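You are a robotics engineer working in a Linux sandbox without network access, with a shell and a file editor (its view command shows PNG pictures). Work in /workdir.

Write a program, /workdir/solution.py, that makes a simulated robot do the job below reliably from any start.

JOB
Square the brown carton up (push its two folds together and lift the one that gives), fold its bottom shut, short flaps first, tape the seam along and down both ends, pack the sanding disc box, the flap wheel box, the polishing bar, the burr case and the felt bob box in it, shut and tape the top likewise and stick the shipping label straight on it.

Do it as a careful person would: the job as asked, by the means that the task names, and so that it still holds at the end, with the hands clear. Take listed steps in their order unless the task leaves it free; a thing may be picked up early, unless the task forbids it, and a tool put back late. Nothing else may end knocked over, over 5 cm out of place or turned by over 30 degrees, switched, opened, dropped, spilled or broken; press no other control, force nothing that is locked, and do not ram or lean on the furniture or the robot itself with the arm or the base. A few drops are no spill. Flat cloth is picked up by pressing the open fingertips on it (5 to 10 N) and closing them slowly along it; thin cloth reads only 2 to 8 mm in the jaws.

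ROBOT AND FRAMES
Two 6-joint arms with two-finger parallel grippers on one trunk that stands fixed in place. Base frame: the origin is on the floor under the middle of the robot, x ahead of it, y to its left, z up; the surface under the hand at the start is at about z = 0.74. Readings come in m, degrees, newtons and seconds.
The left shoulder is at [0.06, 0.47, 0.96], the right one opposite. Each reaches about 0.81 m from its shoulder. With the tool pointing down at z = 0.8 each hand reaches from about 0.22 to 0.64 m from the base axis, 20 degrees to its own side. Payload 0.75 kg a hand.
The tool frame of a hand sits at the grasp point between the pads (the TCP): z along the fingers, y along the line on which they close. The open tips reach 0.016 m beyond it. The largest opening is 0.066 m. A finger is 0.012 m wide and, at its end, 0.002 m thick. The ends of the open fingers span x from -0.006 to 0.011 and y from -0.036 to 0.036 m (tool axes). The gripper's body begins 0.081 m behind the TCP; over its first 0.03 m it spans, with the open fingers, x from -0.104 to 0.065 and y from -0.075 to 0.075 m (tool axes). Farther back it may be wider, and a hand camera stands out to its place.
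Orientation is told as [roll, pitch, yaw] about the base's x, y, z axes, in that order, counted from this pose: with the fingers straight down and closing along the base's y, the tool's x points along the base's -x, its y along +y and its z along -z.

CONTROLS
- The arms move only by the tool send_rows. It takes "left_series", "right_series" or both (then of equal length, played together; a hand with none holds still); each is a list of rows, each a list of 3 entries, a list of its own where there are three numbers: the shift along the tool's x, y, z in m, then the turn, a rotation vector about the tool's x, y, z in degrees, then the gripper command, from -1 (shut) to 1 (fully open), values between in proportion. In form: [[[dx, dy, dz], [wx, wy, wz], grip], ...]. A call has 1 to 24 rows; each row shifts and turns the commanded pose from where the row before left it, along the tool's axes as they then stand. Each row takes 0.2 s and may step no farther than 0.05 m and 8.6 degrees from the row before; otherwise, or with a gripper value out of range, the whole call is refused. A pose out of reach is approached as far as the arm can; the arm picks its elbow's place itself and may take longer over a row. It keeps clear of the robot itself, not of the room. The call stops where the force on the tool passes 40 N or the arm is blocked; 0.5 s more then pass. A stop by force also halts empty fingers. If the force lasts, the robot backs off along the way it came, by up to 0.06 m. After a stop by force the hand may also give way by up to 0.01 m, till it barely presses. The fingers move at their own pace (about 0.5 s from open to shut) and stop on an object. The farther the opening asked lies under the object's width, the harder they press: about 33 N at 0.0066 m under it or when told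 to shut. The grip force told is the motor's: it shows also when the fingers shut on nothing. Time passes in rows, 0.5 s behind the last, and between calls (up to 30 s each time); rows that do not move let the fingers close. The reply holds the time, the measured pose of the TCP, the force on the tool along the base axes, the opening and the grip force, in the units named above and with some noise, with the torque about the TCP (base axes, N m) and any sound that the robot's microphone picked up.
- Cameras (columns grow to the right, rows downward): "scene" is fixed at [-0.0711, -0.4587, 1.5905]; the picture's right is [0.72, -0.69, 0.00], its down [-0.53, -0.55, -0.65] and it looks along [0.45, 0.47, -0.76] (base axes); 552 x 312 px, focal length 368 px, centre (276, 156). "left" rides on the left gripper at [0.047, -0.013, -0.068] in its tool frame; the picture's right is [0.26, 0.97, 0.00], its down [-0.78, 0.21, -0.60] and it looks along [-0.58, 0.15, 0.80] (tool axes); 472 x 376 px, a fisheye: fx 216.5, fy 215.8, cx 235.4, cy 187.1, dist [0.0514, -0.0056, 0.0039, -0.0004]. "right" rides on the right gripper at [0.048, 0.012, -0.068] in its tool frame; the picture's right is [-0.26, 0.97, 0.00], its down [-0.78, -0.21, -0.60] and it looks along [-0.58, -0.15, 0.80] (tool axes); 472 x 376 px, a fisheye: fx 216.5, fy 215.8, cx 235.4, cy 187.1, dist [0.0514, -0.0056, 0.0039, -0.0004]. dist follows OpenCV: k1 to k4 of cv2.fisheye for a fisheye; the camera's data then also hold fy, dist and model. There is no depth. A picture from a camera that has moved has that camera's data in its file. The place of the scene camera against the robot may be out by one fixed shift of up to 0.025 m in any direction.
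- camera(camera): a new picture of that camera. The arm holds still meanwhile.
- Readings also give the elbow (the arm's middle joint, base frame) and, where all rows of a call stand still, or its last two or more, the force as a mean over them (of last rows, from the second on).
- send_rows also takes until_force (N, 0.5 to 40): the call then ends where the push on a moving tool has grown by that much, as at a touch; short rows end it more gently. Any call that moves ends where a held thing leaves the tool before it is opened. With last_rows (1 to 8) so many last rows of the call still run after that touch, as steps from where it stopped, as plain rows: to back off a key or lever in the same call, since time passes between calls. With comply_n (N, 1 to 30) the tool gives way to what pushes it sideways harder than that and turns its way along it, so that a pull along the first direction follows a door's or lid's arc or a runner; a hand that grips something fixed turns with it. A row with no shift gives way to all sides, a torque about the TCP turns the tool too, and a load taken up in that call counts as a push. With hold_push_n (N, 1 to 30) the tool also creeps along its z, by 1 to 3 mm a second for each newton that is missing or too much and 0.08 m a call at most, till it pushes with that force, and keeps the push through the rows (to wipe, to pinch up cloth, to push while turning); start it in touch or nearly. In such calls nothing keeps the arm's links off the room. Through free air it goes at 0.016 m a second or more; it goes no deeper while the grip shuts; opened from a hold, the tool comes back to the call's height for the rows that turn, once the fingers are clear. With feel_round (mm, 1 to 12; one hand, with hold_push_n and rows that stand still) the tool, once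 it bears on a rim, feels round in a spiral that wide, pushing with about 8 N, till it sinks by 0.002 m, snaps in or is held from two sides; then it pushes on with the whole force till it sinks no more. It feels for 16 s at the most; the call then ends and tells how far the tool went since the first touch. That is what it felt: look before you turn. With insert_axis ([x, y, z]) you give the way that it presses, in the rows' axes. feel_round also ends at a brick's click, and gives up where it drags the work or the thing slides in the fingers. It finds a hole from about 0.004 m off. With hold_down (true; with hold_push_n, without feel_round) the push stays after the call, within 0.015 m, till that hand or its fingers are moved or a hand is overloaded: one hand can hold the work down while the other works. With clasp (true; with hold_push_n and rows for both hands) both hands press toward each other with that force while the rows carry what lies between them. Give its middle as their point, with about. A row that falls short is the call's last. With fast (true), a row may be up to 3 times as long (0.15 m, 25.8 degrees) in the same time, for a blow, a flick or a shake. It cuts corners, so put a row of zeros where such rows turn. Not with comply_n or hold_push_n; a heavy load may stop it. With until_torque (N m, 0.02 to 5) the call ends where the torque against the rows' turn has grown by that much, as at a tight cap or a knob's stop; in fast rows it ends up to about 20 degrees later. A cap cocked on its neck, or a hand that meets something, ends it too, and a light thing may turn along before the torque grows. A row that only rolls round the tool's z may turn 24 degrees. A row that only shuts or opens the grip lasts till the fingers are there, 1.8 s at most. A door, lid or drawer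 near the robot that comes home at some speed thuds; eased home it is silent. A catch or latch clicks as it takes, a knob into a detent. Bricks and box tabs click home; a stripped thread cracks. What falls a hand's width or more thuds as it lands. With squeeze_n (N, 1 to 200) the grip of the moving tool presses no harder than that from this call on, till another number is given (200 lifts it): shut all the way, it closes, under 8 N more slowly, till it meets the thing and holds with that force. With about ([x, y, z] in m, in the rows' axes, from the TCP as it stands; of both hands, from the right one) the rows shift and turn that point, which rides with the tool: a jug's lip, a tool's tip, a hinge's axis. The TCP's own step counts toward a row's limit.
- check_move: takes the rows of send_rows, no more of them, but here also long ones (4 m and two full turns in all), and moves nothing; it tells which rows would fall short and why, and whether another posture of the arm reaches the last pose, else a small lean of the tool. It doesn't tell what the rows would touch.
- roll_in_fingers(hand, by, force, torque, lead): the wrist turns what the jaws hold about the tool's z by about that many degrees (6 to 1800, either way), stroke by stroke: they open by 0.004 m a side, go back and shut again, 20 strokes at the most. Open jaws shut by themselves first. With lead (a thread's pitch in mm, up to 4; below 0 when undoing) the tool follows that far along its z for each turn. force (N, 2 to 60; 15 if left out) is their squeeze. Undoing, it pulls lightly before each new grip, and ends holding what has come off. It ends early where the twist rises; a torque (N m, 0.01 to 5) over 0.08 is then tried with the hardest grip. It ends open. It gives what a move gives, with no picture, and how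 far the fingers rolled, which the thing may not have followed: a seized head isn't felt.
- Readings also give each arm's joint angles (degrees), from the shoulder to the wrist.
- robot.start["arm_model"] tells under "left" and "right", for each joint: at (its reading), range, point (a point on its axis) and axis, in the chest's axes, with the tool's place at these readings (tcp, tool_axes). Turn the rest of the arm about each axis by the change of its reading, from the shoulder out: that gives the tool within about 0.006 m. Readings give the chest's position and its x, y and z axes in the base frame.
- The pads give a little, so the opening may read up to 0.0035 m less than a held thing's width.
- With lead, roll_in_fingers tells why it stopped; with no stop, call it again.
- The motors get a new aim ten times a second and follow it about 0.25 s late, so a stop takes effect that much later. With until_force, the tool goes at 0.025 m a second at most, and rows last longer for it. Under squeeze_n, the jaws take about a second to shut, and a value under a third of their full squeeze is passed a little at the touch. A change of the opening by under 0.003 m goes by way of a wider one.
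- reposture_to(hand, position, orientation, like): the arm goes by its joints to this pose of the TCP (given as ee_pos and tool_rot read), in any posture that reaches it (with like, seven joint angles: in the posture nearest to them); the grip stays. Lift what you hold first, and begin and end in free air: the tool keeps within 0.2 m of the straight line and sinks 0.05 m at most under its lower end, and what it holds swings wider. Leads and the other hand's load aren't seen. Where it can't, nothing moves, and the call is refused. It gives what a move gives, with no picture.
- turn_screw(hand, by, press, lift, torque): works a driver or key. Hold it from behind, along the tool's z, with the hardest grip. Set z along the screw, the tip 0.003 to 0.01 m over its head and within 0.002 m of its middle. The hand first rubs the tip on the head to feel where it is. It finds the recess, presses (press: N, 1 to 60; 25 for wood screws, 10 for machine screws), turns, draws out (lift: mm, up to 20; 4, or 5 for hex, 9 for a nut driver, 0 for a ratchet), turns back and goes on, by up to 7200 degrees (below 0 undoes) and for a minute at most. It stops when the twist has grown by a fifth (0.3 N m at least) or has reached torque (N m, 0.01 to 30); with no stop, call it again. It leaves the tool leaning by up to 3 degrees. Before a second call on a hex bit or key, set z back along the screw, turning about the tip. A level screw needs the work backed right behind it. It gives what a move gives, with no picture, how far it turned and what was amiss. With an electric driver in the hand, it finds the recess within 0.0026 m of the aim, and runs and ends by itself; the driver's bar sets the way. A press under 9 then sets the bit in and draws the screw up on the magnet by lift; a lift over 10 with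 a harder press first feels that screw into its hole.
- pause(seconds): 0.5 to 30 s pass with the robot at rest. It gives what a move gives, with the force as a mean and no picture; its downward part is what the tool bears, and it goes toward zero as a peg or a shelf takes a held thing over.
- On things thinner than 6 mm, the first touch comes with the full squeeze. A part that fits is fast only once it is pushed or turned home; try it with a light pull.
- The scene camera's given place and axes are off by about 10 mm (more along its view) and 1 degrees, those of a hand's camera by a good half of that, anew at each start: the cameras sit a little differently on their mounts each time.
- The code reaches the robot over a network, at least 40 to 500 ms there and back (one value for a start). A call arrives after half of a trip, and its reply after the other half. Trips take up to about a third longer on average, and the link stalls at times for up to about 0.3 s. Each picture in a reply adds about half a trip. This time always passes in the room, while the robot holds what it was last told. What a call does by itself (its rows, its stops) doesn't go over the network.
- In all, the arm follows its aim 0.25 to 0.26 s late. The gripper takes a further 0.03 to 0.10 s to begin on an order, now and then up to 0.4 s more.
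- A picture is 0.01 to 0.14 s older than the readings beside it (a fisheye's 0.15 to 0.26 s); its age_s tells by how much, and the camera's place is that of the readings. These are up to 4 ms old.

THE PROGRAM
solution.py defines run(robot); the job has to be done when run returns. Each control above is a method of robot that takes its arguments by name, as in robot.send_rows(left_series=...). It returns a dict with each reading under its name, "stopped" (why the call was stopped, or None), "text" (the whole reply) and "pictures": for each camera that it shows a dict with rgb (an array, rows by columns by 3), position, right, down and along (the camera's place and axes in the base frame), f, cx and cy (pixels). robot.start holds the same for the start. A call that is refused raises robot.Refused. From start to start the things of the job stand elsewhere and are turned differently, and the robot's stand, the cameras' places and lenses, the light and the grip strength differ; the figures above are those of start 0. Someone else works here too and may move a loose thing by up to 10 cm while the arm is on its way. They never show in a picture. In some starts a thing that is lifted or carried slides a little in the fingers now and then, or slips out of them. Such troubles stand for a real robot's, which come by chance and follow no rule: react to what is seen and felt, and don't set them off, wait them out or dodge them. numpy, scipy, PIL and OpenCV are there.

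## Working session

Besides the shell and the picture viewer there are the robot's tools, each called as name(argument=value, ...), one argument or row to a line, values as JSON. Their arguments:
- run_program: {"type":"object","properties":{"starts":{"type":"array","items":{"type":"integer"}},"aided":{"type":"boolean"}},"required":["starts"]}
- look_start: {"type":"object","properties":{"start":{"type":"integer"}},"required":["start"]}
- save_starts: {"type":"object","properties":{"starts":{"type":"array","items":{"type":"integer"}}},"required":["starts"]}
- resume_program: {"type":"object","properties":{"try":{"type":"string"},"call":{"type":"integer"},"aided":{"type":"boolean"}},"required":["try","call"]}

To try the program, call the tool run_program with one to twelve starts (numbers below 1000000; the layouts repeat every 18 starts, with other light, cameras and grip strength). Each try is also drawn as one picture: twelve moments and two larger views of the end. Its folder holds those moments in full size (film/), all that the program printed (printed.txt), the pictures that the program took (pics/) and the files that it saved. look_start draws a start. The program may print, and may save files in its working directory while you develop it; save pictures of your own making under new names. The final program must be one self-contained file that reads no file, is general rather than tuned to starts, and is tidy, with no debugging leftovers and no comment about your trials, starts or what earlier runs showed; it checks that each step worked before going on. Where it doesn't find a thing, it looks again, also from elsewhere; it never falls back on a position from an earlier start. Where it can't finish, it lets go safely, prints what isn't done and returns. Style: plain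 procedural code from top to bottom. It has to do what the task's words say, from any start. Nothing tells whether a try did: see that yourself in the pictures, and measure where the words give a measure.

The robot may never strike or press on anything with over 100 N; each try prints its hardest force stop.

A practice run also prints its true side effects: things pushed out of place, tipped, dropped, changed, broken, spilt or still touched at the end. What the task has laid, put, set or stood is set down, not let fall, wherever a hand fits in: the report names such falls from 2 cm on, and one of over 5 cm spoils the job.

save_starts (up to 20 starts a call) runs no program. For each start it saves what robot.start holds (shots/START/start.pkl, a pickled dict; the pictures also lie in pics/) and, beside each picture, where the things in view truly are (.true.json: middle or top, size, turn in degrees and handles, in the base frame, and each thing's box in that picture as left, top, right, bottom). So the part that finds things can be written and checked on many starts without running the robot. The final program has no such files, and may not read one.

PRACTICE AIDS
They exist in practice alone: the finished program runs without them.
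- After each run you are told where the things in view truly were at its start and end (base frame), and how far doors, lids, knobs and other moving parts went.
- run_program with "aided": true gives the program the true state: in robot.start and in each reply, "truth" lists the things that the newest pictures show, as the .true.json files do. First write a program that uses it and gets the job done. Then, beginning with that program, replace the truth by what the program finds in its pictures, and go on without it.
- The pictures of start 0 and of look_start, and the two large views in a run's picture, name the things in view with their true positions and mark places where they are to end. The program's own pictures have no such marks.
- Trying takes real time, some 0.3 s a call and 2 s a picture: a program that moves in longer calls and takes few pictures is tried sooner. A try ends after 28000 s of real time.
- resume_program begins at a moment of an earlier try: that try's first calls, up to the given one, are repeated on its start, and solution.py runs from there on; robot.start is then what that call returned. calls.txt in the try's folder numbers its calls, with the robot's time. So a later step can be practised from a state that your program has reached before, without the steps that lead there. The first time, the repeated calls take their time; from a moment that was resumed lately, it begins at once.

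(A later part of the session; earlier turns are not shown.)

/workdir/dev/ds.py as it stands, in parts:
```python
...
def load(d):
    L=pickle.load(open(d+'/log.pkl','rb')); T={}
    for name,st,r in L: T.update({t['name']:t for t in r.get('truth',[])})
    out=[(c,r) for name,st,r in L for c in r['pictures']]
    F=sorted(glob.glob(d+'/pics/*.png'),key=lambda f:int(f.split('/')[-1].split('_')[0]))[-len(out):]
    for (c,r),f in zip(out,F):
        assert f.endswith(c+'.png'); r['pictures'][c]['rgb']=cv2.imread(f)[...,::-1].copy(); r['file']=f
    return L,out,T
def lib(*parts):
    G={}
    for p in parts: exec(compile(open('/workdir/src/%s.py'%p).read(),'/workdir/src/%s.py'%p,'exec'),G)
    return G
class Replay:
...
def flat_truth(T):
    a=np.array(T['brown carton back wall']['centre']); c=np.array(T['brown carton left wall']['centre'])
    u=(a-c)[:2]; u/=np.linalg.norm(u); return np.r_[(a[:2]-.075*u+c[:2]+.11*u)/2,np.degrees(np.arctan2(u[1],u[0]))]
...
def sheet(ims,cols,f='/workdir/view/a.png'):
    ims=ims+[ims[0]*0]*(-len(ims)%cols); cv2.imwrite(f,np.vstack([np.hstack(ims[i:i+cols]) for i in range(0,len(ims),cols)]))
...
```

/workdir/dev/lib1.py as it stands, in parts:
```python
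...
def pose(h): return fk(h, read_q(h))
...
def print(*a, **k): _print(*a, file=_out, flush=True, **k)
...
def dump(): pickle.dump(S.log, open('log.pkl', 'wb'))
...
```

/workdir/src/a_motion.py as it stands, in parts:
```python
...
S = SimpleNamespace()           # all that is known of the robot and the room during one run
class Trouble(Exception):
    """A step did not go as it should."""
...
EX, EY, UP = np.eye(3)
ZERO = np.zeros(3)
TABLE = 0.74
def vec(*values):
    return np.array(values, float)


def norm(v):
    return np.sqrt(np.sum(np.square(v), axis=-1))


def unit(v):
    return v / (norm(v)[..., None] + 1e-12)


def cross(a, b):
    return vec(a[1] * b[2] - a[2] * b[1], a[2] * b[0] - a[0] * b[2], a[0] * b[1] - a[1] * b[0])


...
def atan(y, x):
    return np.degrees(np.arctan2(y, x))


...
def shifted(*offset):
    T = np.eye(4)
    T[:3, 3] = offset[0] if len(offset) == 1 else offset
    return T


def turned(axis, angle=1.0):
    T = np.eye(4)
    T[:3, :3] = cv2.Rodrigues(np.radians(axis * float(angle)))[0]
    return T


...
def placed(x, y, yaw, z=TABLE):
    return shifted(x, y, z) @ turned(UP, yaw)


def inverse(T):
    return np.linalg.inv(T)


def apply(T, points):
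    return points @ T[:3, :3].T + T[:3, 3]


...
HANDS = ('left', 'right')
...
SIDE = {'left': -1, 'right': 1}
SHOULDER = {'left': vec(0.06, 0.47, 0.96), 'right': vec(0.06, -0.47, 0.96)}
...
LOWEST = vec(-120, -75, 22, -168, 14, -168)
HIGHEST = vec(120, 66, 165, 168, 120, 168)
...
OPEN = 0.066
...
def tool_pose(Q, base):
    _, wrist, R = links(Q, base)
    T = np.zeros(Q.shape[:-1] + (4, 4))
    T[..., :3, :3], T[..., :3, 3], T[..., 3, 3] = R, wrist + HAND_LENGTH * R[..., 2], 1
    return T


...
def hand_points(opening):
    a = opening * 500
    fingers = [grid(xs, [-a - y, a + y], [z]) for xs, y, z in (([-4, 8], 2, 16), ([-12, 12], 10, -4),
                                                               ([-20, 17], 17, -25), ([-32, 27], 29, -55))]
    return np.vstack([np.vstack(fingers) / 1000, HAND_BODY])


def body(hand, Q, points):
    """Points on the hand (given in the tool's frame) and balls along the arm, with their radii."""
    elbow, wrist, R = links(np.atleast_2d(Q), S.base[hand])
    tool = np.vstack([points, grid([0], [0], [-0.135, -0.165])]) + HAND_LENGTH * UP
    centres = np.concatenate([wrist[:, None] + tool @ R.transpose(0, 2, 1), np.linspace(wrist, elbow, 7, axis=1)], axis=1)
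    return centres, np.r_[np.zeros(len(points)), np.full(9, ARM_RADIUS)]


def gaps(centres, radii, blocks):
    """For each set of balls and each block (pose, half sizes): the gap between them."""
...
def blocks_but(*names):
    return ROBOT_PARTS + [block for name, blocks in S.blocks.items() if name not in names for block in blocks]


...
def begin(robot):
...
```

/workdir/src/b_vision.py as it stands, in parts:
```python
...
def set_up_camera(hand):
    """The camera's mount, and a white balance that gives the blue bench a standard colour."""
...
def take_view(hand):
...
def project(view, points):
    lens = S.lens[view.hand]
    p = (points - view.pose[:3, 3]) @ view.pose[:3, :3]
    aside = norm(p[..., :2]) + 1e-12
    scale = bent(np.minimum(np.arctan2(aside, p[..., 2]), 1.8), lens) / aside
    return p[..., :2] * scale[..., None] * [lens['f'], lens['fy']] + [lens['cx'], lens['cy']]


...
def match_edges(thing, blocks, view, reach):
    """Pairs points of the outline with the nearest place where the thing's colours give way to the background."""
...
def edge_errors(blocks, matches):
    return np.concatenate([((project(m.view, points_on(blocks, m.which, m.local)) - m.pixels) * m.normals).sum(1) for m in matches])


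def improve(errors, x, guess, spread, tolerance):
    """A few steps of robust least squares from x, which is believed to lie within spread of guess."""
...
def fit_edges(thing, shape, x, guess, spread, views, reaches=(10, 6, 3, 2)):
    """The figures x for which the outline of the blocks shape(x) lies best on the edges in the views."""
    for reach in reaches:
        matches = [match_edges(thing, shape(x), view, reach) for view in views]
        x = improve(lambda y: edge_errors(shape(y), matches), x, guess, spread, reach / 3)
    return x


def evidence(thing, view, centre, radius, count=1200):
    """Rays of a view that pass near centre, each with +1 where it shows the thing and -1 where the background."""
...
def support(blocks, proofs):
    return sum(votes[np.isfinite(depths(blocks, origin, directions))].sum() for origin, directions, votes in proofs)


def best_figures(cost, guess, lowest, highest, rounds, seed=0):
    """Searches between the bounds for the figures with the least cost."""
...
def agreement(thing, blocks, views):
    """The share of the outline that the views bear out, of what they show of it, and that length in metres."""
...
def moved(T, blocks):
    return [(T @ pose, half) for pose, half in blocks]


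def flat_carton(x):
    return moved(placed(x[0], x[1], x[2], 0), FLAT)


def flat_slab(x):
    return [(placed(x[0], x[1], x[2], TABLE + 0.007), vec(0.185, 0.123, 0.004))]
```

```bash
cd /workdir; cat dev/mock0.py; cat b.py; cat o.sh c.sh last.sh mont.py crop.py dev/map.py; python3 - <<'E'
import json
for t in json.load(open('shots/0/pics/000_scene.true.json')): print(t)
E
```

```text
import sys,pickle,os,json,time,numpy as np
s=int(sys.argv[1]); st=pickle.load(open(f'shots/{s}/start.pkl','rb'))
tr=[t for k in('scene','left','right') for t in json.load(open(f'shots/{s}/pics/000_{k}.true.json'))['things']]
src=open('solution.py').read(); os.chdir('/tmp'); G={}; exec(compile(src,'/workdir/solution.py','exec'),G)
class R:
    start=st; t=0
    def rep(s):
        r=dict(st,stopped=None,text='t:',t=round(s.t,1),truth=tr)
        for h in('left','right'): r[h+'_joint angles']=np.insert(G['S'].q[h]*G['JOINT_SIGN'][h],2,0)
        return r
    def send_rows(s,**k):
        for ser in k.values():
            for r in ser: assert np.linalg.norm(r[0])<=.05 and np.linalg.norm(r[1])<=8.6,r
        s.t+=.9+.2*len(k.get('left_series') or k.get('right_series')); return s.rep()
    def camera(s,**k): return s.rep()
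t=time.time(); r=R(); G['run'](r); print(r.t,time.time()-t)
#!/usr/bin/env python3
# b.py parts... [@run:call]  -> solution.py
import sys,glob,pickle
src=''
for a in sys.argv[1:]:
    if a.startswith('@'):
        run,call=a[1:].split(':'); d=glob.glob('runs/%03d_*'%int(run))[0]
        t=[float(l.split()[1]) for l in open(d+'/calls.txt') if l.split()[0]==call][0]
        L=pickle.load(open(d+'/log.pkl','rb'))
        c=[r for k,_,r in L if 'state' in r and r['t']<=t+0.051]
        print('resume state at',c[-1]['t'],'for',t,d)
        src+='\nRESUME = %r\n'%(c[-1]['state'],)
    else: src+=open('dev/%s.py'%a).read()+'\n'
open('solution.py','w').write(src)
compile(src,'s','exec')
#!/bin/bash
date +%T; R=$(ls -d runs/* | tail -1); cat $R/out.txt; tail -1 $R/calls.txt; ./last.sh ${1:-1.0} ${2:-3} ${3:-1} ${4:-100}
#!/bin/bash
# c.sh scale x0,y0,x1,y1 camera first count : crops of last run's pictures
R=$(ls -d runs/* | tail -1); date +%T; cut -c1-160 $R/out.txt; ./crop.py $1 $(ls $R/pics/*_$3.png | tail -n +${4:-2} | head -${5:-8} | sed "s/$/:$2/")
#!/bin/bash
# last.sh scale cols [first] [count] : montage of last run's pictures
R=$(ls -d runs/* | tail -1); F=$(ls $R/pics/*.png | grep -v /000_ | tail -n +${3:-1} | head -${4:-100}); python3 mont.py view/a.png $1 $2 $F; echo $R
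import sys,cv2,numpy as np,glob
# usage: mont.py out scale cols files...
out,sc,cols=sys.argv[1],float(sys.argv[2]),int(sys.argv[3])
ims=[]
for f in sys.argv[4:]:
    im=cv2.imread(f)
    if f.endswith('left.png') or f.endswith('right.png'): im=im[::-1,::-1]
    im=cv2.resize(im,None,fx=sc,fy=sc,interpolation=cv2.INTER_CUBIC if sc>1 else cv2.INTER_AREA)
    p=f.split('/')
    cv2.putText(im,(p[1] if len(p)>2 else '')+' '+p[-1][:-4],(4,14),0,0.45,(0,255,255),1)
    ims.append(im)
H=max(i.shape[0] for i in ims);W=max(i.shape[1] for i in ims)
rows=(len(ims)+cols-1)//cols
M=np.zeros((H*rows,W*cols,3),np.uint8)
for k,i in enumerate(ims): M[k//cols*H:k//cols*H+i.shape[0],k%cols*W:k%cols*W+i.shape[1]]=i
cv2.imwrite(out,M)
#!/usr/bin/env python3
# crop.py scale file:x0,y0,x1,y1 ...  -> view/a.png
import sys,cv2,numpy as np
sc=float(sys.argv[1]); ims=[]
for a in sys.argv[2:]:
    f,_,b=a.partition(':'); im=cv2.imread(f)
    if f.endswith('left.png') or f.endswith('right.png'): im=im[::-1,::-1]
    if b: x0,y0,x1,y1=map(int,b.split(',')); im=im[y0:y1,x0:x1]
    ims.append(cv2.resize(im,None,fx=sc,fy=sc,interpolation=cv2.INTER_CUBIC))
H=max(i.shape[0] for i in ims)
cv2.imwrite('view/a.png',np.hstack([np.pad(i,((0,H-i.shape[0]),(0,4),(0,0))) for i in ims]))
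import json,pickle,numpy as np,cv2,sys
sys.path.insert(0,'dev')
ims=[]
S=400
for s in range(18):
    st=pickle.load(open(f'shots/{s}/start.pkl','rb'))
    c=st['pictures']['scene']
    ys=0.7-np.arange(500)/S; xs=0.95-np.arange(330)/S
    X,Y=np.meshgrid(xs,ys,indexing='ij')
    P=np.stack([X,Y,X*0+0.74],-1)-np.array(c['position'])
    d=P@np.array(c['along'])
    u=c['cx']+c['f']*(P@np.array(c['right']))/d; v=c['cy']+c['f']*(P@np.array(c['down']))/d
    im=cv2.remap(np.ascontiguousarray(c['rgb'][...,::-1]),u.astype('f4'),v.astype('f4'),cv2.INTER_LINEAR)
    T={}
    for k in('scene','left','right'):
        try:
            for t in json.load(open(f'shots/{s}/pics/000_{k}.true.json'))['things']: T[t['name']]=t
        except Exception: pass
    px=lambda p:(int((0.7-p[1])*S),int((0.95-p[0])*S))
    for n,t in T.items():
        if 'size' in t and 'centre' in t:
            a=np.radians(t['yaw']);ex=np.array([np.cos(a),np.sin(a)]);ey=np.array([-ex[1],ex[0]]);c0=np.array(t['centre'][:2]);sx,sy=t['size'][:2]
            if n=='brown carton': c0=c0+ex*0.075;sx,sy=0.37,0.248
            cv2.polylines(im,[np.array([px(c0+ex*i*sx/2+ey*j*sy/2) for i,j in((1,1),(1,-1),(-1,-1),(-1,1))])],True,(0,255,255),1)
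    for x in(0.2,0.4,0.6,0.8):
        for y in(-0.4,-0.2,0,0.2,0.4,0.6): cv2.drawMarker(im,px((x,y)),(255,255,255) if (x,y)!=(0.4,0) else (0,0,255),0,6)
    cv2.circle(im,px((0.06,-0.47)),int(0.57*S),(255,0,255),1)
    cv2.putText(im,str(s),(4,16),0,0.6,(0,255,0),2)
    ims.append(im)
cv2.imwrite('view/a.png',np.vstack([np.hstack(ims[i:i+3]) for i in range(0,18,3)]))
time_s
things
```

View /workdir/start0/pics/000_scene.png

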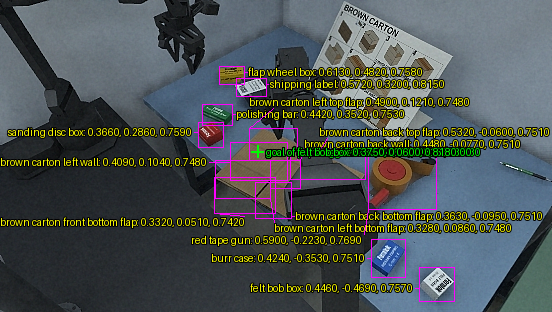

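```bash
cd /workdir; python3 dev/map.py; python3 - <<'E'
import json
for s in range(18):
    T={}
    for k in('scene','left','right'):
        for t in json.load(open(f'shots/{s}/pics/000_{k}.true.json'))['things']: T[t['name']]=t
    if s==0: print(list(T)); print(T['burr case']); print(T['red tape gun']); print(T['shipping label'])
    print(s,*['%s(%.2f %.2f %d)'%(n.split()[0][:4],*T[n]['centre'][:2],T[n]['yaw']) for n in('brown carton','red tape gun','shipping label','sanding disc box','flap wheel box','polishing bar','burr case','felt bob box') if n in T])
E
```

```text
['brown carton', 'sanding disc box', 'brown carton inside', 'flap wheel box', 'polishing bar', 'burr case', 'felt bob box', 'shipping label', 'brown carton back bottom flap', 'brown carton back wall', 'brown carton front bottom flap', 'brown carton left bottom flap', 'brown carton back top flap', 'brown carton left wall', 'brown carton left top flap', 'red tape gun']
{'name': 'burr case', 'centre': [0.424, -0.353, 0.751], 'size': [0.08, 0.045, 0.022], 'yaw': 5.0, 'tilt': 0, 'foot_top_z': [0.74, 0.762], 'box': [109, 145, 152, 191]}
{'name': 'red tape gun', 'centre': [0.59, -0.223, 0.769], 'size': [0.307, 0.125, 0.058], 'yaw': 0.0, 'tilt': 0, 'foot_top_z': [0.74, 0.798], 'handles': [[0.497, -0.24, 0.769]], 'box': [173, 158, 256, 272]}
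{'name': 'shipping label', 'centre': [0.572, 0.32, 0.815], 'size': [0.06, 0.09, 0.0], 'yaw': -108.0, 'tilt': 0, 'foot_top_z': [0.814, 0.816], 'box': [457, 137, 489, 175]}
0 brow(0.42 0.07 -78) red(0.59 -0.22 0) ship(0.57 0.32 -108) sand(0.37 0.29 85) flap(0.61 0.48 -36) poli(0.44 0.35 -75) burr(0.42 -0.35 5) felt(0.45 -0.47 173)
1 red(0.51 -0.27 0) ship(0.62 0.34 -90) sand(0.36 0.27 -67) flap(0.41 0.46 -9) poli(0.52 0.42 -100) burr(0.49 -0.42 -97) felt(0.60 -0.39 -30)
2 ship(0.62 0.34 -90) sand(0.70 0.21 -122) flap(0.51 0.41 -146) poli(0.51 0.30 -40) burr(0.38 -0.45 40) felt(0.56 -0.44 -24)
3 brow(0.32 0.05 -73) red(0.48 -0.23 11) ship(0.55 0.39 -120) sand(0.61 0.22 14) flap(0.39 0.43 79) poli(0.41 0.29 -106) burr(0.43 -0.40 -46) felt(0.30 -0.42 90)
4 brow(0.35 0.07 -89) ship(0.59 0.43 -95) sand(0.63 0.22 -54) flap(0.42 0.46 178) poli(0.56 0.30 -2) burr(0.48 -0.42 -56) felt(0.36 -0.40 -36)
5 brow(0.31 0.13 -80) red(0.42 -0.20 2) ship(0.48 0.36 -105) sand(0.22 0.33 -117) flap(0.33 0.39 84) poli(0.24 0.57 -93) burr(0.42 -0.35 5) felt(0.22 -0.39 -86)
6 brow(0.36 0.14 -101) ship(0.58 0.29 -91) sand(0.37 0.54 117) flap(0.26 0.33 93) poli(0.36 0.39 -43) burr(0.30 -0.40 -89) felt(0.44 -0.33 76)
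7 red(0.48 -0.25 -4) ship(0.55 0.32 -59) sand(0.38 0.29 -108) flap(0.37 0.42 -6) poli(0.59 0.16 -114) burr(0.39 -0.42 -167) felt(0.34 -0.50 167)
8 ship(0.65 0.29 -124) sand(0.42 0.32 57) flap(0.44 0.50 57) poli(0.54 0.34 146) burr(0.43 -0.42 3) felt(0.59 -0.44 32)
9 red(0.46 -0.15 8) ship(0.52 0.49 -77) sand(0.35 0.43 -76) flap(0.29 0.52 -171) poli(0.41 0.56 131) burr(0.32 -0.32 -84) felt(0.43 -0.34 -28)
10 ship(0.47 0.34 -90) sand(0.36 0.31 42) flap(0.25 0.45 -136) poli(0.56 0.14 -170) burr(0.28 -0.48 35) felt(0.39 -0.41 -14)
11 brow(0.40 0.10 -90) red(0.41 -0.27 0) ship(0.52 0.34 -90) sand(0.40 0.35 22) flap(0.29 0.28 104) poli(0.31 0.50 170) burr(0.33 -0.46 -60) felt(0.42 -0.44 -136)
12 brow(0.40 0.20 -55) ship(0.60 0.33 -80) sand(0.26 0.37 -70) flap(0.33 0.50 169) poli(0.47 0.37 161) burr(0.44 -0.33 153) felt(0.44 -0.45 104)
13 brow(0.34 0.15 -90) red(0.36 -0.21 0) ship(0.47 0.40 -90) sand(0.24 0.52 133) flap(0.35 0.53 -36) poli(0.56 0.23 130) burr(0.27 -0.39 114) felt(0.38 -0.37 -19)
14 brow(0.34 0.10 -90) ship(0.47 0.34 -90) sand(0.41 0.46 -44) flap(0.30 0.47 -175) poli(0.29 0.36 -20) burr(0.42 -0.42 176) felt(0.30 -0.48 -67)
15 red(0.36 -0.20 -2) ship(0.55 0.38 -100) sand(0.36 0.54 -1) flap(0.43 0.37 -82) poli(0.30 0.38 18) burr(0.28 -0.33 -142) felt(0.44 -0.35 -140)
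16 red(0.38 -0.23 -5) ship(0.39 0.33 -94) sand(0.26 0.32 106) flap(0.26 0.44 68) poli(0.36 0.49 -63) burr(0.24 -0.41 -150) felt(0.44 -0.40 -22)
17 brow(0.40 -0.00 -120) ship(0.55 0.30 -76) sand(0.36 0.49 -22) flap(0.30 0.26 -178) poli(0.44 0.36 -140) burr(0.40 -0.45 97) felt(0.50 -0.43 75)
```

View /workdir/view/a.png

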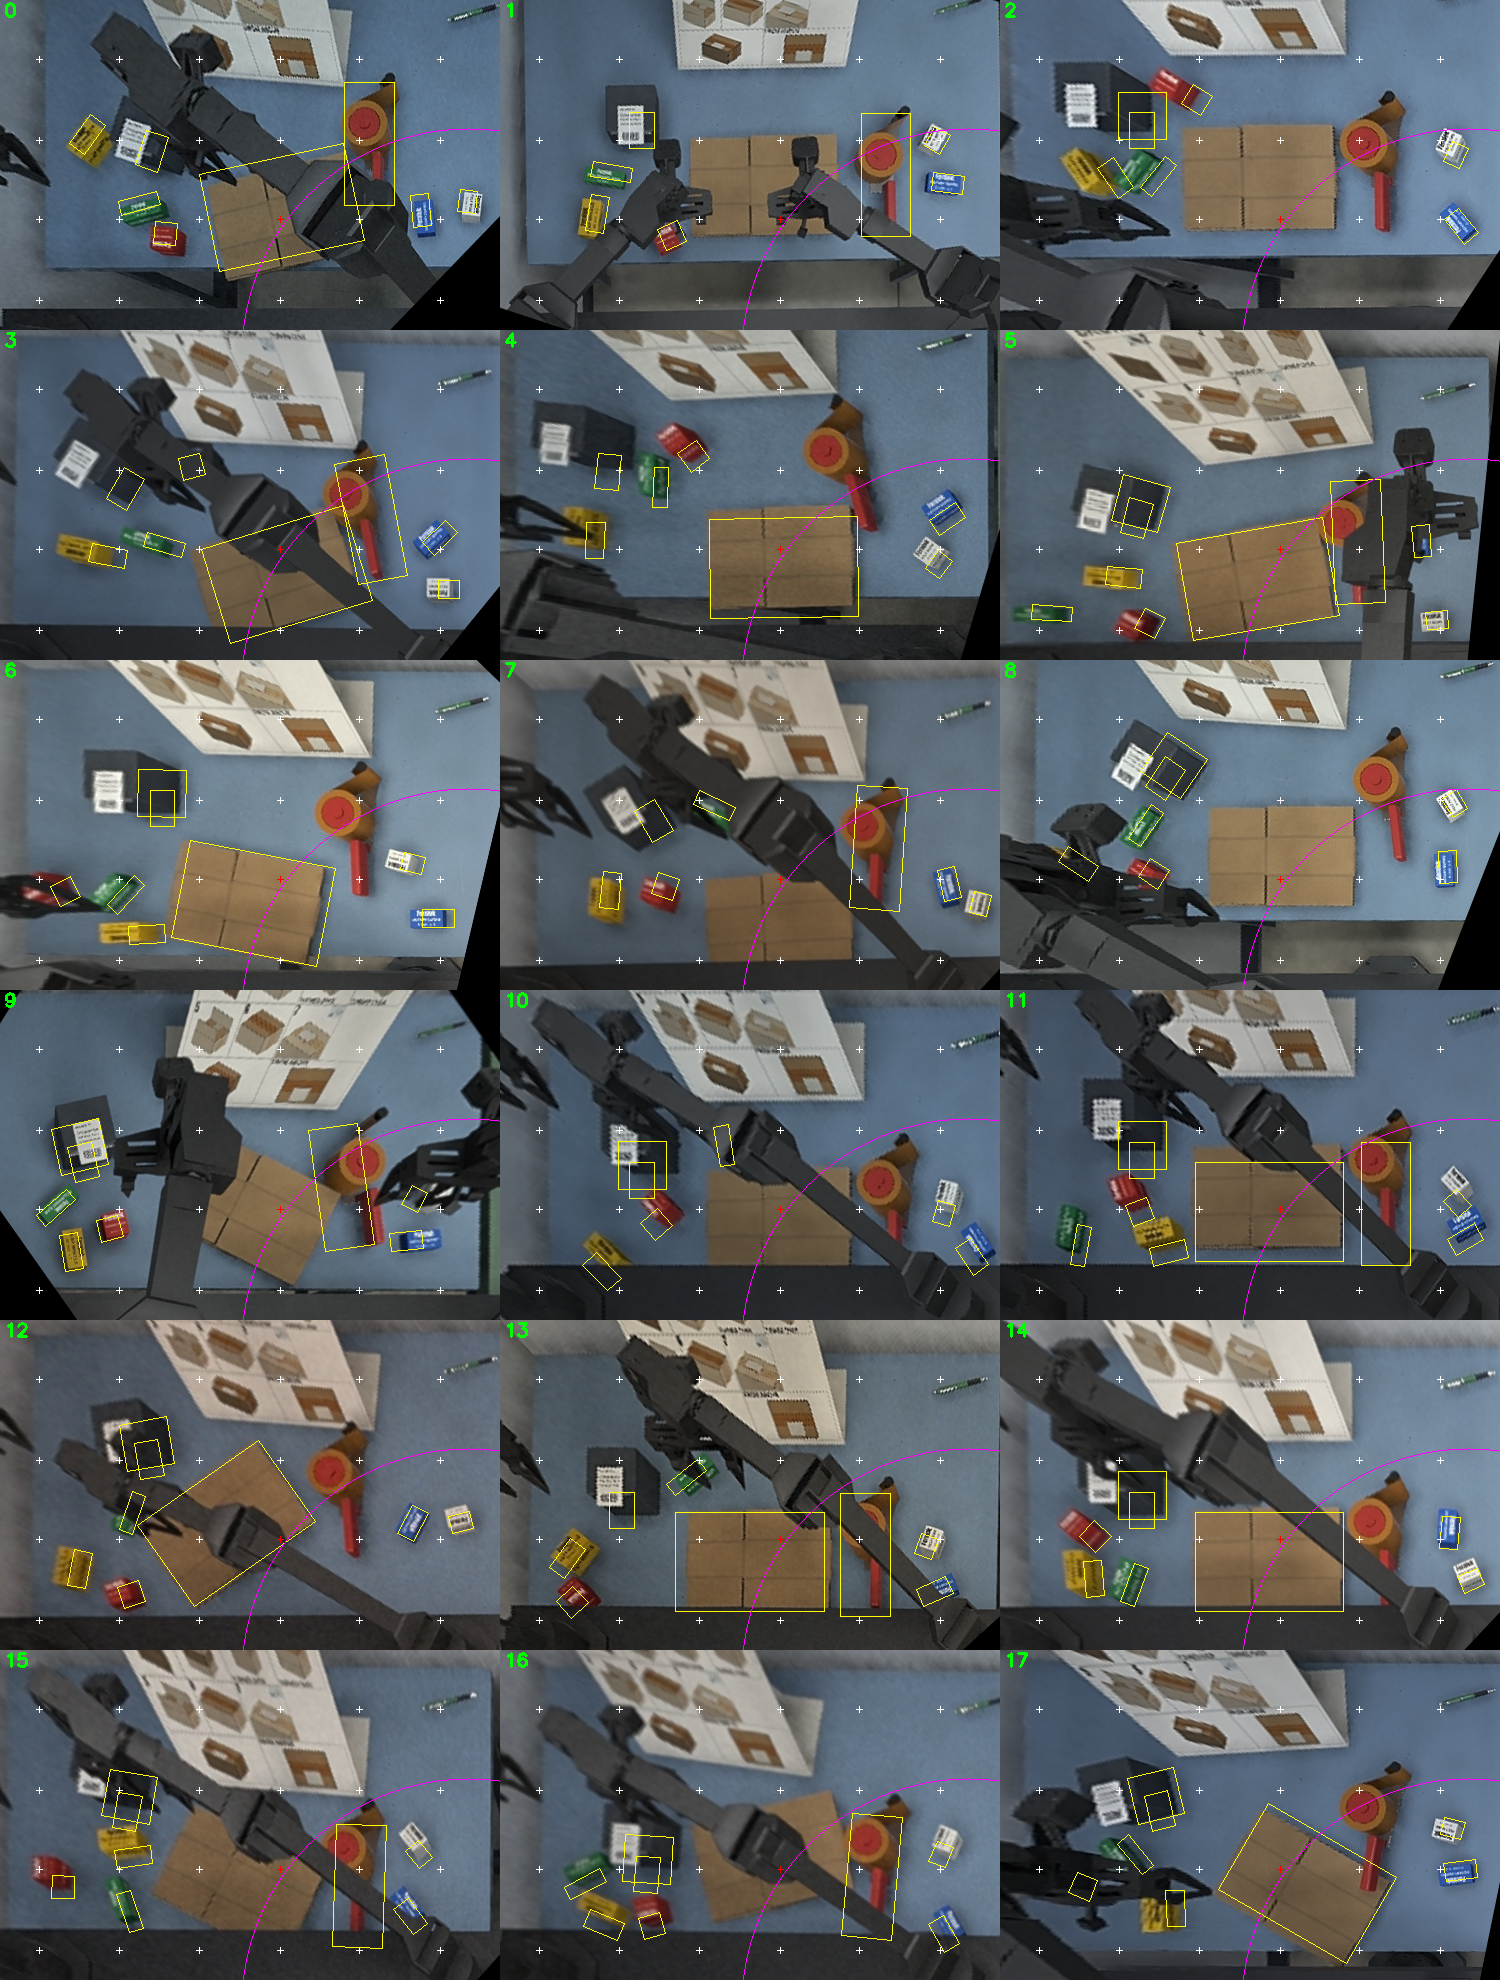

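```bash
cd /workdir; ls runs/038*/pics/*.png runs/042*/pics/*.png runs/039*/pics/*.png | tr '\n' ' '; python3 mont.py view/a.png 1.0 3 $(ls runs/038*/pics/*left.png | tail -2) $(ls runs/042*/pics/*t.png | tail -2) $(ls runs/039*/pics/*t.png | tail -2); python3 -c "
import pickle;s=pickle.load(open('shots/0/start.pkl','rb'));print(s['arm_model']['right'])"
```

```text
runs/038_start13/pics/208_scene.png runs/038_start13/pics/212_scene.png runs/038_start13/pics/214_left.png runs/038_start13/pics/216_left.png runs/039_start13/pics/107_left.png runs/039_start13/pics/108_scene.png runs/039_start13/pics/118_right.png runs/039_start13/pics/119_left.png runs/039_start13/pics/128_scene.png runs/039_start13/pics/139_scene.png runs/042_start13/pics/257_right.png runs/042_start13/pics/258_scene.png runs/042_start13/pics/267_left.png runs/042_start13/pics/269_left.png runs/042_start13/pics/273_left.png runs/042_start13/pics/275_right.png {'at': [53.48, 24.71, 0.0, 61.67, 0.07, 94.38, 53.43], 'range': [[-175.0, 175.0], [-104.0, 70.0], [0.0, 0.0], [2.0, 178.0], [-175.0, 175.0], [-105.0, 126.0], [-175.0, 175.0]], 'point': [[0.06, -0.47, -0.0481], [0.06, -0.47, 0.0], [0.06, -0.47, 0.0], [0.1668, -0.3258, 0.2476], [0.2856, -0.1653, 0.2603], [0.345, -0.0851, 0.2666], [0.3441, -0.0862, 0.1619]], 'axis': [[0.0, 0.0, 1.0], [-0.8037, 0.5951, 0.0], [0.0, 0.0, 0.0], [-0.8037, 0.5951, 0.0], [0.5939, 0.802, 0.0632], [-0.8037, 0.595, 0.0011], [-0.0088, -0.0099, -0.9999]], 'slides': [False, False, False, False, False, False, False], 'tcp': [0.3433, -0.0871, 0.0669], 'tool_axes': [[-1.0, -0.0002, 0.008], [-0.0003, 1.0, -0.0099], [-0.008, -0.0099, -0.9999]]}
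```

View /workdir/view/a.png

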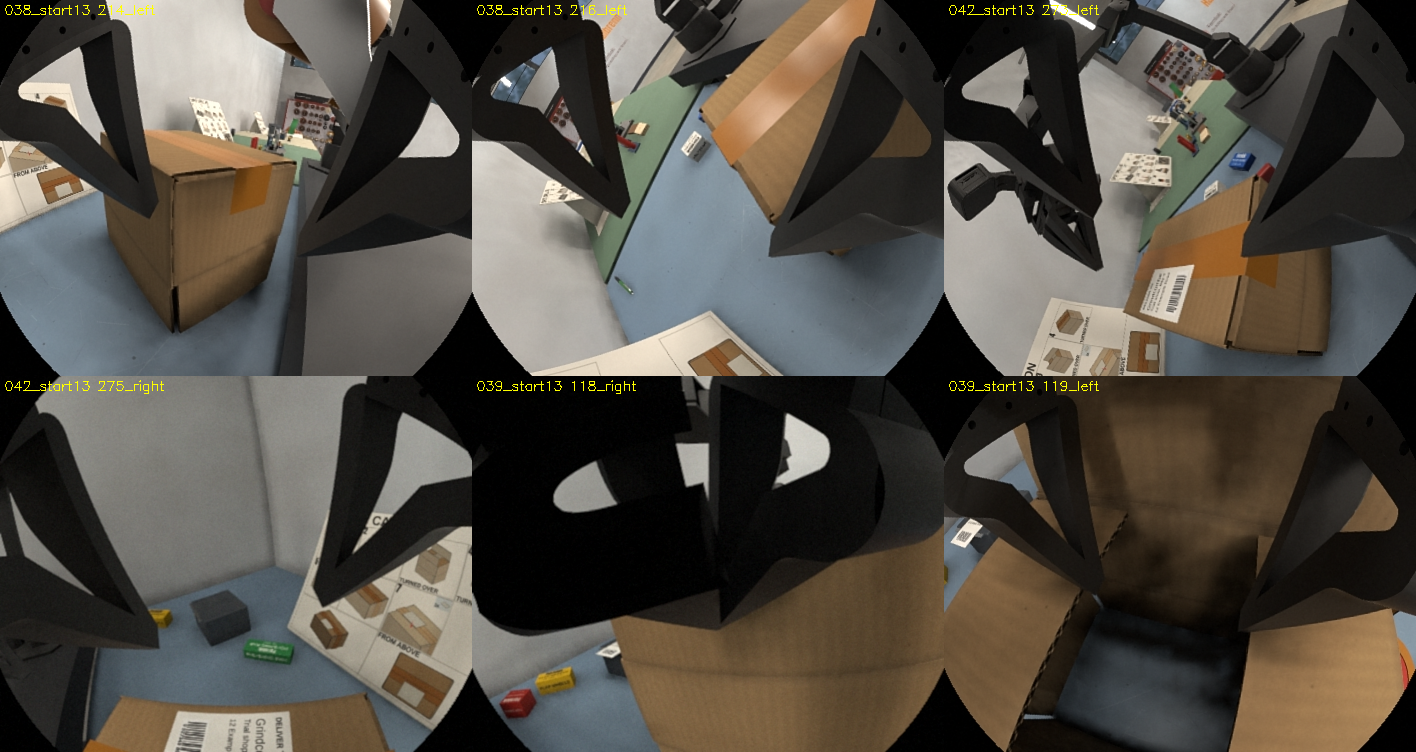

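```bash
cd /workdir; cat dev/t6.py dev/t7.py; python3 mont.py view/a.png 1.0 3 $(ls runs/043_start2/pics/*t.png | sed -n '3,8p')
```

```text
from t5 import *
rng=np.random.default_rng(0); TEST={}
for h in HANDS:
    Q=rng.uniform(LOWEST,HIGHEST,(200000,6)); T=tool_pose(Q,SHOULDER[h]); p=T[:,:3,3]
    TEST[h]=Q[(abs(p[:,0]-.43)<.2)&(abs(p[:,1]+.15*SIDE[h])<.3)&(abs(p[:,2]-.85)<.1)&(T[:,2,2]<-.4)][:100]
def tips(d,x):
    T=inverse(placed(*(d['g']+x[30:33]),0)); return np.concatenate([apply(T,tool_pose(TEST[h]+x[i:i+6],SHOULDER[h]+x[i+6:i+9])[:,:3,3]) for h,i in zip(HANDS,(0,15))])
def job(d):
    ref=tips(d,fit(d,.005)[0]); out=[]
    for n in(3,5,7,10):
        pick=[0,1]
        for h in HANDS:
            I=[i for i,v in enumerate(d['views']) if v['h']==h]
            for k in range(n): pick.append(max(I,key=lambda i:min(norm((d['views'][i]['q']-d['views'][j]['q'])*[2,2,1,1,1,.6]) for j in pick if j in I)))
        e=tips(d,fit(d,.005,pick)[0])-ref; out+=[np.sqrt((e**2).sum(1).mean())*1e3,np.abs(e[:,2]).max()*1e3]
    return out
from multiprocessing import Pool
print(np.array(Pool(2).map(job,D)))
from ds import *
globals().update(lib('a_motion','b_vision'))
np.set_printoptions(precision=2)
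rows=[]; S.base=SHOULDER; Q0=[];J0=[];R0=[]
def jac(h,aim,c):
    T=tool_pose(aim,SHOULDER[h]); return np.array([joints_for(h,shifted(c+d[:3]*1e-3)@turned(d[3:])@shifted(-c)@T)-aim for d in np.eye(6)*.1]).T*10
for s in range(12):
    L=pickle.load(open('../runs/043_start%d/log.pkl'%s,'rb')); st0=pickle.load(open('../shots/%d/start.pkl'%s,'rb'))
    for h in HANDS: S.last=st0; Q0.append(readings(h)); J0.append(jac(h,Q0[-1],vec(*st0[h+'_ee_pos']))); R0.append(st0[h+'_tool_rot'])
    for (n,st,r),(n2,_,r2) in zip(L,L[1:]):
        if n=='send_rows' and n2=='camera':
            h=list(r2['pictures'])[0]
            if h=='scene': continue
            S.last=r; q=readings(h); rows.append((s*2+(h=='right'),q,st['aim'][h]-q,st['way'][h],jac(h,st['aim'][h],vec(*st0[h+'_ee_pos'])),own_weight(q)))
I,Q,E,W,J,TAU=[np.array(a) for a in zip(*rows)]
def feats(q,w):
    e,wr,R=links(q,ZERO); ax,o=joint_axes(q); f=[np.diag(w)]
    tq=lambda p,n:(np.cross(ax,p-o)[:,2]*(np.arange(6)<n))
    G=[tq(e,2),tq(wr,3),tq(wr+.1*R[:,2],6),tq(wr+.1*R[:,0],6)-tq(wr,6)]
    f.append(np.degrees(np.array(G)/STIFFNESS).T); f.append(np.diag(w*abs(own_weight(q)))[:,1:3]); f.append(np.eye(6)[:,1:3]); f.append(np.diag(own_weight(q))[:,2:4])
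    return np.hstack(f)
A=np.vstack([np.hstack([feats(q,w),-np.kron(np.eye(24)[i],j)]) for i,q,w,j in zip(I,Q,W,J)]); b=E.ravel(); wt=np.ones(len(b))
for k in range(4): x=np.linalg.lstsq(A*wt[:,None],b*wt,rcond=None)[0]; r=b-A@x; wt=1/np.sqrt(1+(r/.2)**2)
print(r.reshape(-1,6).std(0),np.median(abs(r.reshape(-1,6)),0)*1.48); print(x[:16]); G=x[16:].reshape(24,6)
for i in range(24): print(G[i],R0[i],J0[i]@G[i],feats(Q0[i],np.zeros(6))@x[:16],(r.reshape(-1,6)*W)[I==i].mean(0)[:3])
D=pickle.load(open('cal.pkl','rb')); dq=[]
for s in range(12):
    V=D[s]['views']; V=V[:1]+V[2:]; dq+=[v['q']-q for v,q in zip(V,Q[I//2==s])]
dq=np.array(dq); print(dq.std(0),(dq*W).mean(0))
r=r.reshape(-1,6)
for i in (4,5): print(np.c_[r[I==i],Q[I==i].round(),np.diff(Q[I==i],axis=0,prepend=0).round()][:14])
```

View /workdir/view/a.png

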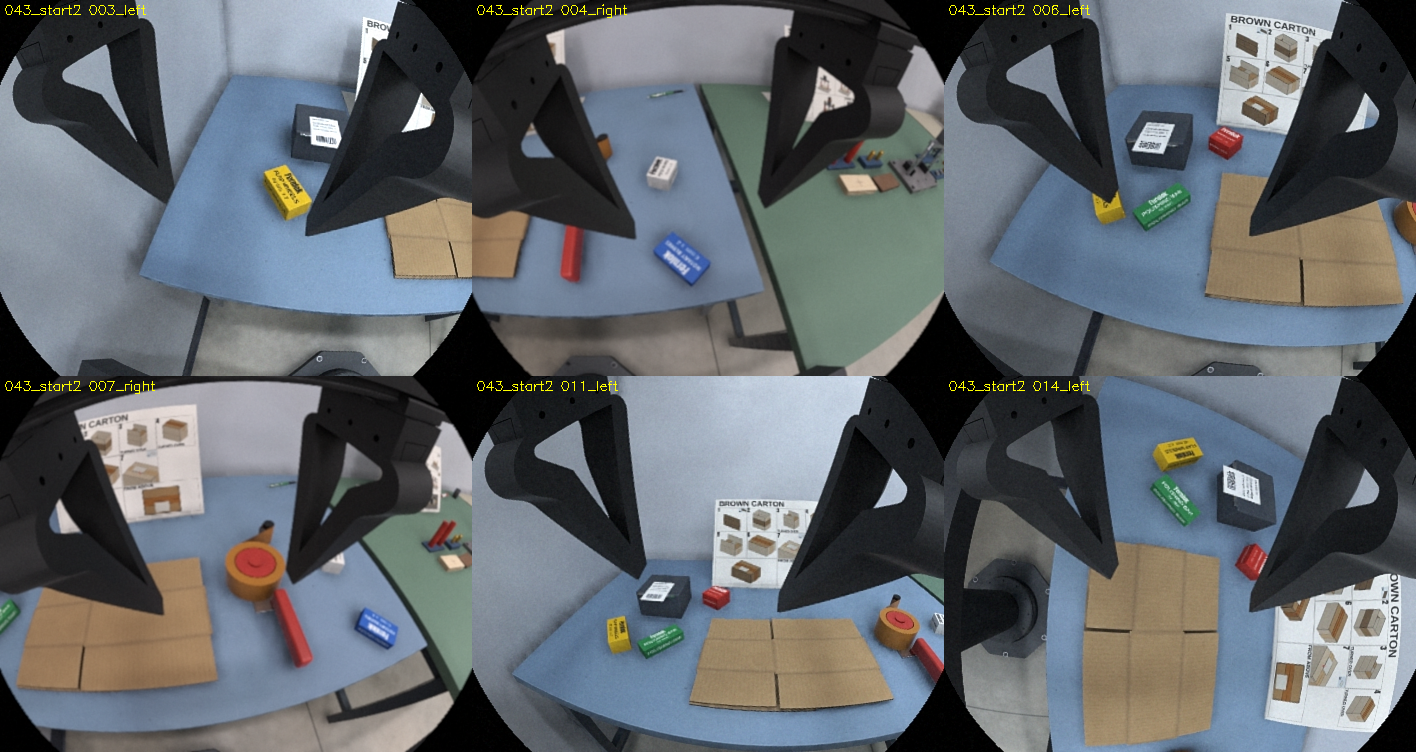

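```bash
cd /workdir; cat > src/c_survey.py <<'E'


# ---------------------------------------------------------------- calibration

ERROR_SPREAD = np.r_[1.5, 0.5, 0.5, 3, 3, 3, [0.005] * 3, [0.007] * 3, [0.5] * 3]    # joints, stand, camera mount


def spot_flat_carton(views):
    proofs = [evidence(CARTON, view, vec(0.42, 0.03, TABLE), 0.4) for view in views]
    x, cost = best_figures(lambda y: -support(flat_slab(y), proofs), vec(0.4, 0.03, -90),
                           vec(0.22, -0.2, -150), vec(0.62, 0.25, -30), 30)
    if cost > -100:
        raise Trouble('the flat carton is not in sight')
    return x


def varied_postures(hand, target, count, seed):
    """Postures, as unlike each other as can be, in which the hand's camera sees the target."""
    Q = np.random.default_rng(seed).uniform(LOWEST + 8, HIGHEST - 5, (150000, 6))
    Q[:, 0] = (50 + Q[:, 0] * 0.3) * SIDE[hand]
    T = tool_pose(Q, S.base[hand])
    lens = T[:, :3, 3] + T[:, :3, :3] @ S.mount[hand][:3, 3]
    d = np.einsum('nij,ni->nj', T[:, :3, :3], target - lens)
    ahead, aside = atan(-d[:, 0], d[:, 2]), atan(d[:, 1], norm(d[:, ::2])) + 5 * SIDE[hand]
    Q = Q[(np.abs(norm(d) - 0.32) < 0.1) & (ahead > 0) & (ahead < 45) & (np.abs(aside) < np.where(ahead > 30, 10, 25))
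          & (lens[:, 2] > TABLE + 0.55 * norm(d))]
    Q = Q[gaps(*body(hand, Q, hand_points(OPEN)), blocks_but()).min(1) > 0.035]
    chosen = [S.q[hand]]
    for _ in range(count):
        chosen.append(Q[np.min([norm((Q - q) * [2, 2, 1, 1, 1, 0.6]) for q in chosen], axis=0).argmax()])
    for k in range(1, count):
        chosen[k:] = sorted(chosen[k:], key=lambda q: np.abs(q - chosen[k - 1]).max())
    return chosen[1:]


def outline_in(view, flat):
    """The flat carton's outline in a view whose own pose is only roughly known."""
    def shape(x):
        return moved(shifted(x[0], x[1], TABLE + x[3]) @ turned(vec(x[4], x[5], 0)) @ placed(0, 0, x[2], -TABLE), FLAT)

    proofs = [evidence(CARTON, view, vec(flat[0], flat[1], TABLE), 0.3)]
    x, _ = best_figures(lambda y: -support(flat_slab(y), proofs), flat, flat - [0.06, 0.06, 14], flat + [0.06, 0.06, 14], 12)
    x = np.r_[x, ZERO]
    blocks = shape(fit_edges(CARTON, shape, x, x, vec(0.03, 0.03, 6, 0.02, 4, 4), [view], (16, 10, 6, 3, 2, 2)))
    return match_edges(CARTON, blocks, view, 2) if agreement(CARTON, blocks, [view])[0] > 0.8 else None


def fit_arm_errors(views, flat):
    """Finds the arms' errors for which all views put the flat carton in one place."""
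    matches = [match for match in (outline_in(view, flat) for view in views) if match]

    def errors(x):
        for view in views:
            view.pose = eye(view.hand, view.q, x[4:19] if view.hand == 'left' else x[19:])
        return edge_errors(flat_carton(x), matches) + x[3]

    x = guess = np.r_[flat, np.zeros(31)]
    for tolerance in (8, 2, 0.6, 0.6):
        x = improve(errors, x, guess, np.r_[0.05, 0.05, 10, 0.3, ERROR_SPREAD, ERROR_SPREAD], tolerance)
    if (np.abs(errors(x)) < 1.5).mean() < 0.88 or len(matches) < 0.7 * len(views):
        raise Trouble('the views of the flat carton do not agree')
    for hand, found in zip(HANDS, (x[4:19], x[19:])):
        S.q[hand] = S.q[hand] + (found - S.errors[hand])[:6]
        S.errors[hand], S.base[hand] = found, SHOULDER[hand] + found[6:9]
    return x[:3]
E
cat > dev/t8.py <<'E'
from ds import *
globals().update(lib('a_motion','b_vision','c_survey'))
def one(s):
    t0=time.time()
    L,P,T=load('../runs/043_start%d'%s); P=P[1:5]+P[5::2]
    begin(Replay(pickle.load(open('../shots/%d/start.pkl'%s,'rb')),P))
    for h in HANDS: set_up_camera(h)
    V=[take_view(c) for c,r in P]; g=flat_truth(T)
    f=spot_flat_carton(V[2:4]); t1=time.time(); Q=varied_postures('left',vec(*f[:2],TABLE),10,0); t2=time.time()
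    if s==0: print(np.round(Q))
    x=fit_arm_errors(V,f); print(s,f-g,x-g,round(t2-t1,1),round(time.time()-t2))
    pickle.dump(dict(V=V,x=x,g=g,T=T,S={k:getattr(S,k) for k in('errors','base','mount','lens','gain')}),open('/tmp/sv%d.pkl'%s,'wb'))
from multiprocessing import Pool
Pool(2).map(one,range(12))
E
cd dev; python3 t8.py
```

```text
[[ -83.    6.  122.   67.   69.   15.]
 [ -22.   43.   38.  -38.   95.  119.]
 [ -48.    4.  107.  -20.   25.  160.]
 [ -82.   61.   31.   43.   91.  128.]
 [ -70.   -1.  142.  148.   32.  139.]
 [ -26.   45.   36.  -44.  105. -120.]
 [ -74.   51.   38.   43.   83. -143.]
 [ -69.  -13.  126.   63.   23. -160.]
 [ -33.  -23.  147.  -90.   34. -145.]
 [ -55.    9.  139. -157.   34.   41.]]
2 [-0.006  0.003 -1.21 ] [0.001 0.    0.159] 0.2 3
0 [-0.018  0.012  4.374] [-0.005  0.    -0.255] 0.2 2
3 [-0.001 -0.001 -3.891] [-0.001 -0.001  0.255] 0.1 2
1 [-0.009  0.016 -3.093] [ 0.005 -0.009 -1.02 ] 0.1 2
4 [ 0.01   0.009 -3.328] [-0.    -0.002 -0.344] 0.2 2
6 [-0.001  0.007 -2.61 ] [0.001 0.001 0.274] 0.2 2
5 [ 0.002 -0.005 -0.985] [0.001 0.    0.052] 0.1 3
7 [-0.011  0.012  2.262] [-0.002  0.001 -0.047] 0.1 3
8 [ 0.021 -0.012  2.135] [-0.005  0.    -0.127] 0.1 3
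10 [0.006 0.023 1.36 ] [-0.004 -0.002 -0.551] 0.2 3
9 [ 0.     0.005 -3.193] [ 0.002 -0.003 -0.079] 0.1 2
11 [ 0.003 -0.004 -0.274] [0.001 0.002 0.259] 0.2 2
```

```bash
cd /workdir/dev; cat > t9.py <<'E'
from ds import *
globals().update(lib('a_motion','b_vision','c_survey'))
def get(s):
    d=pickle.load(open('/tmp/sv%d.pkl'%s,'rb')); S.__dict__.update(d['S']); d['W']=placed(*d['x'],0)@inverse(placed(*d['g'],0)); return d
if __name__=='__main__':
  ims=[]
  for s in(2,6):
    d=get(s); g=d['T']['red tape gun']; G=d['W']@placed(*g['centre'][:2],g['yaw'],.77)@shifted(.1405,-.0505,0)
    if s==2: print([(n,t.get('centre'),t.get('size'),t.get('yaw')) for n,t in d['T'].items() if 'carton' not in n])
    hub=apply(G,vec(-.14,.045,0.01)); V=sorted(d['V'],key=lambda v:-np.isin(v.kind,[ORANGE]).sum())[:6]
    for v in V:
        z=unit(hub-v.pose[:3,3]); x=unit(cross(z,UP)); y=cross(z,x); a,b=np.meshgrid(np.linspace(-.17,.17,480),np.linspace(-.12,.12,340))
        px=project(v,hub+a[...,None]*x+b[...,None]*y).astype('f4'); ims.append(np.clip(cv2.remap(v.rgb,px,None,cv2.INTER_CUBIC),0,255).astype('u1')[...,::-1])
  sheet(ims,3)
E
python3 t9.py
```

```text
[('sanding disc box', [0.699, 0.207, 0.759], [0.056, 0.056, 0.038], -122.0), ('flap wheel box', [0.505, 0.411, 0.758], [0.09, 0.046, 0.036], -146.0), ('polishing bar', [0.509, 0.304, 0.753], [0.1, 0.036, 0.026], -40.0), ('burr case', [0.384, -0.454, 0.751], [0.08, 0.045, 0.022], 40.0), ('felt bob box', [0.563, -0.44, 0.757], [0.054, 0.044, 0.034], -24.0), ('shipping label', [0.623, 0.345, 0.815], [0.06, 0.09, 0.0], -90.0), ('red tape gun', [0.514, -0.265, 0.769], [0.307, 0.125, 0.058], 0.0), ('label feeder', [0.661, 0.345, 0.777], [0.12, 0.118, 0.075], -90.0)]
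```

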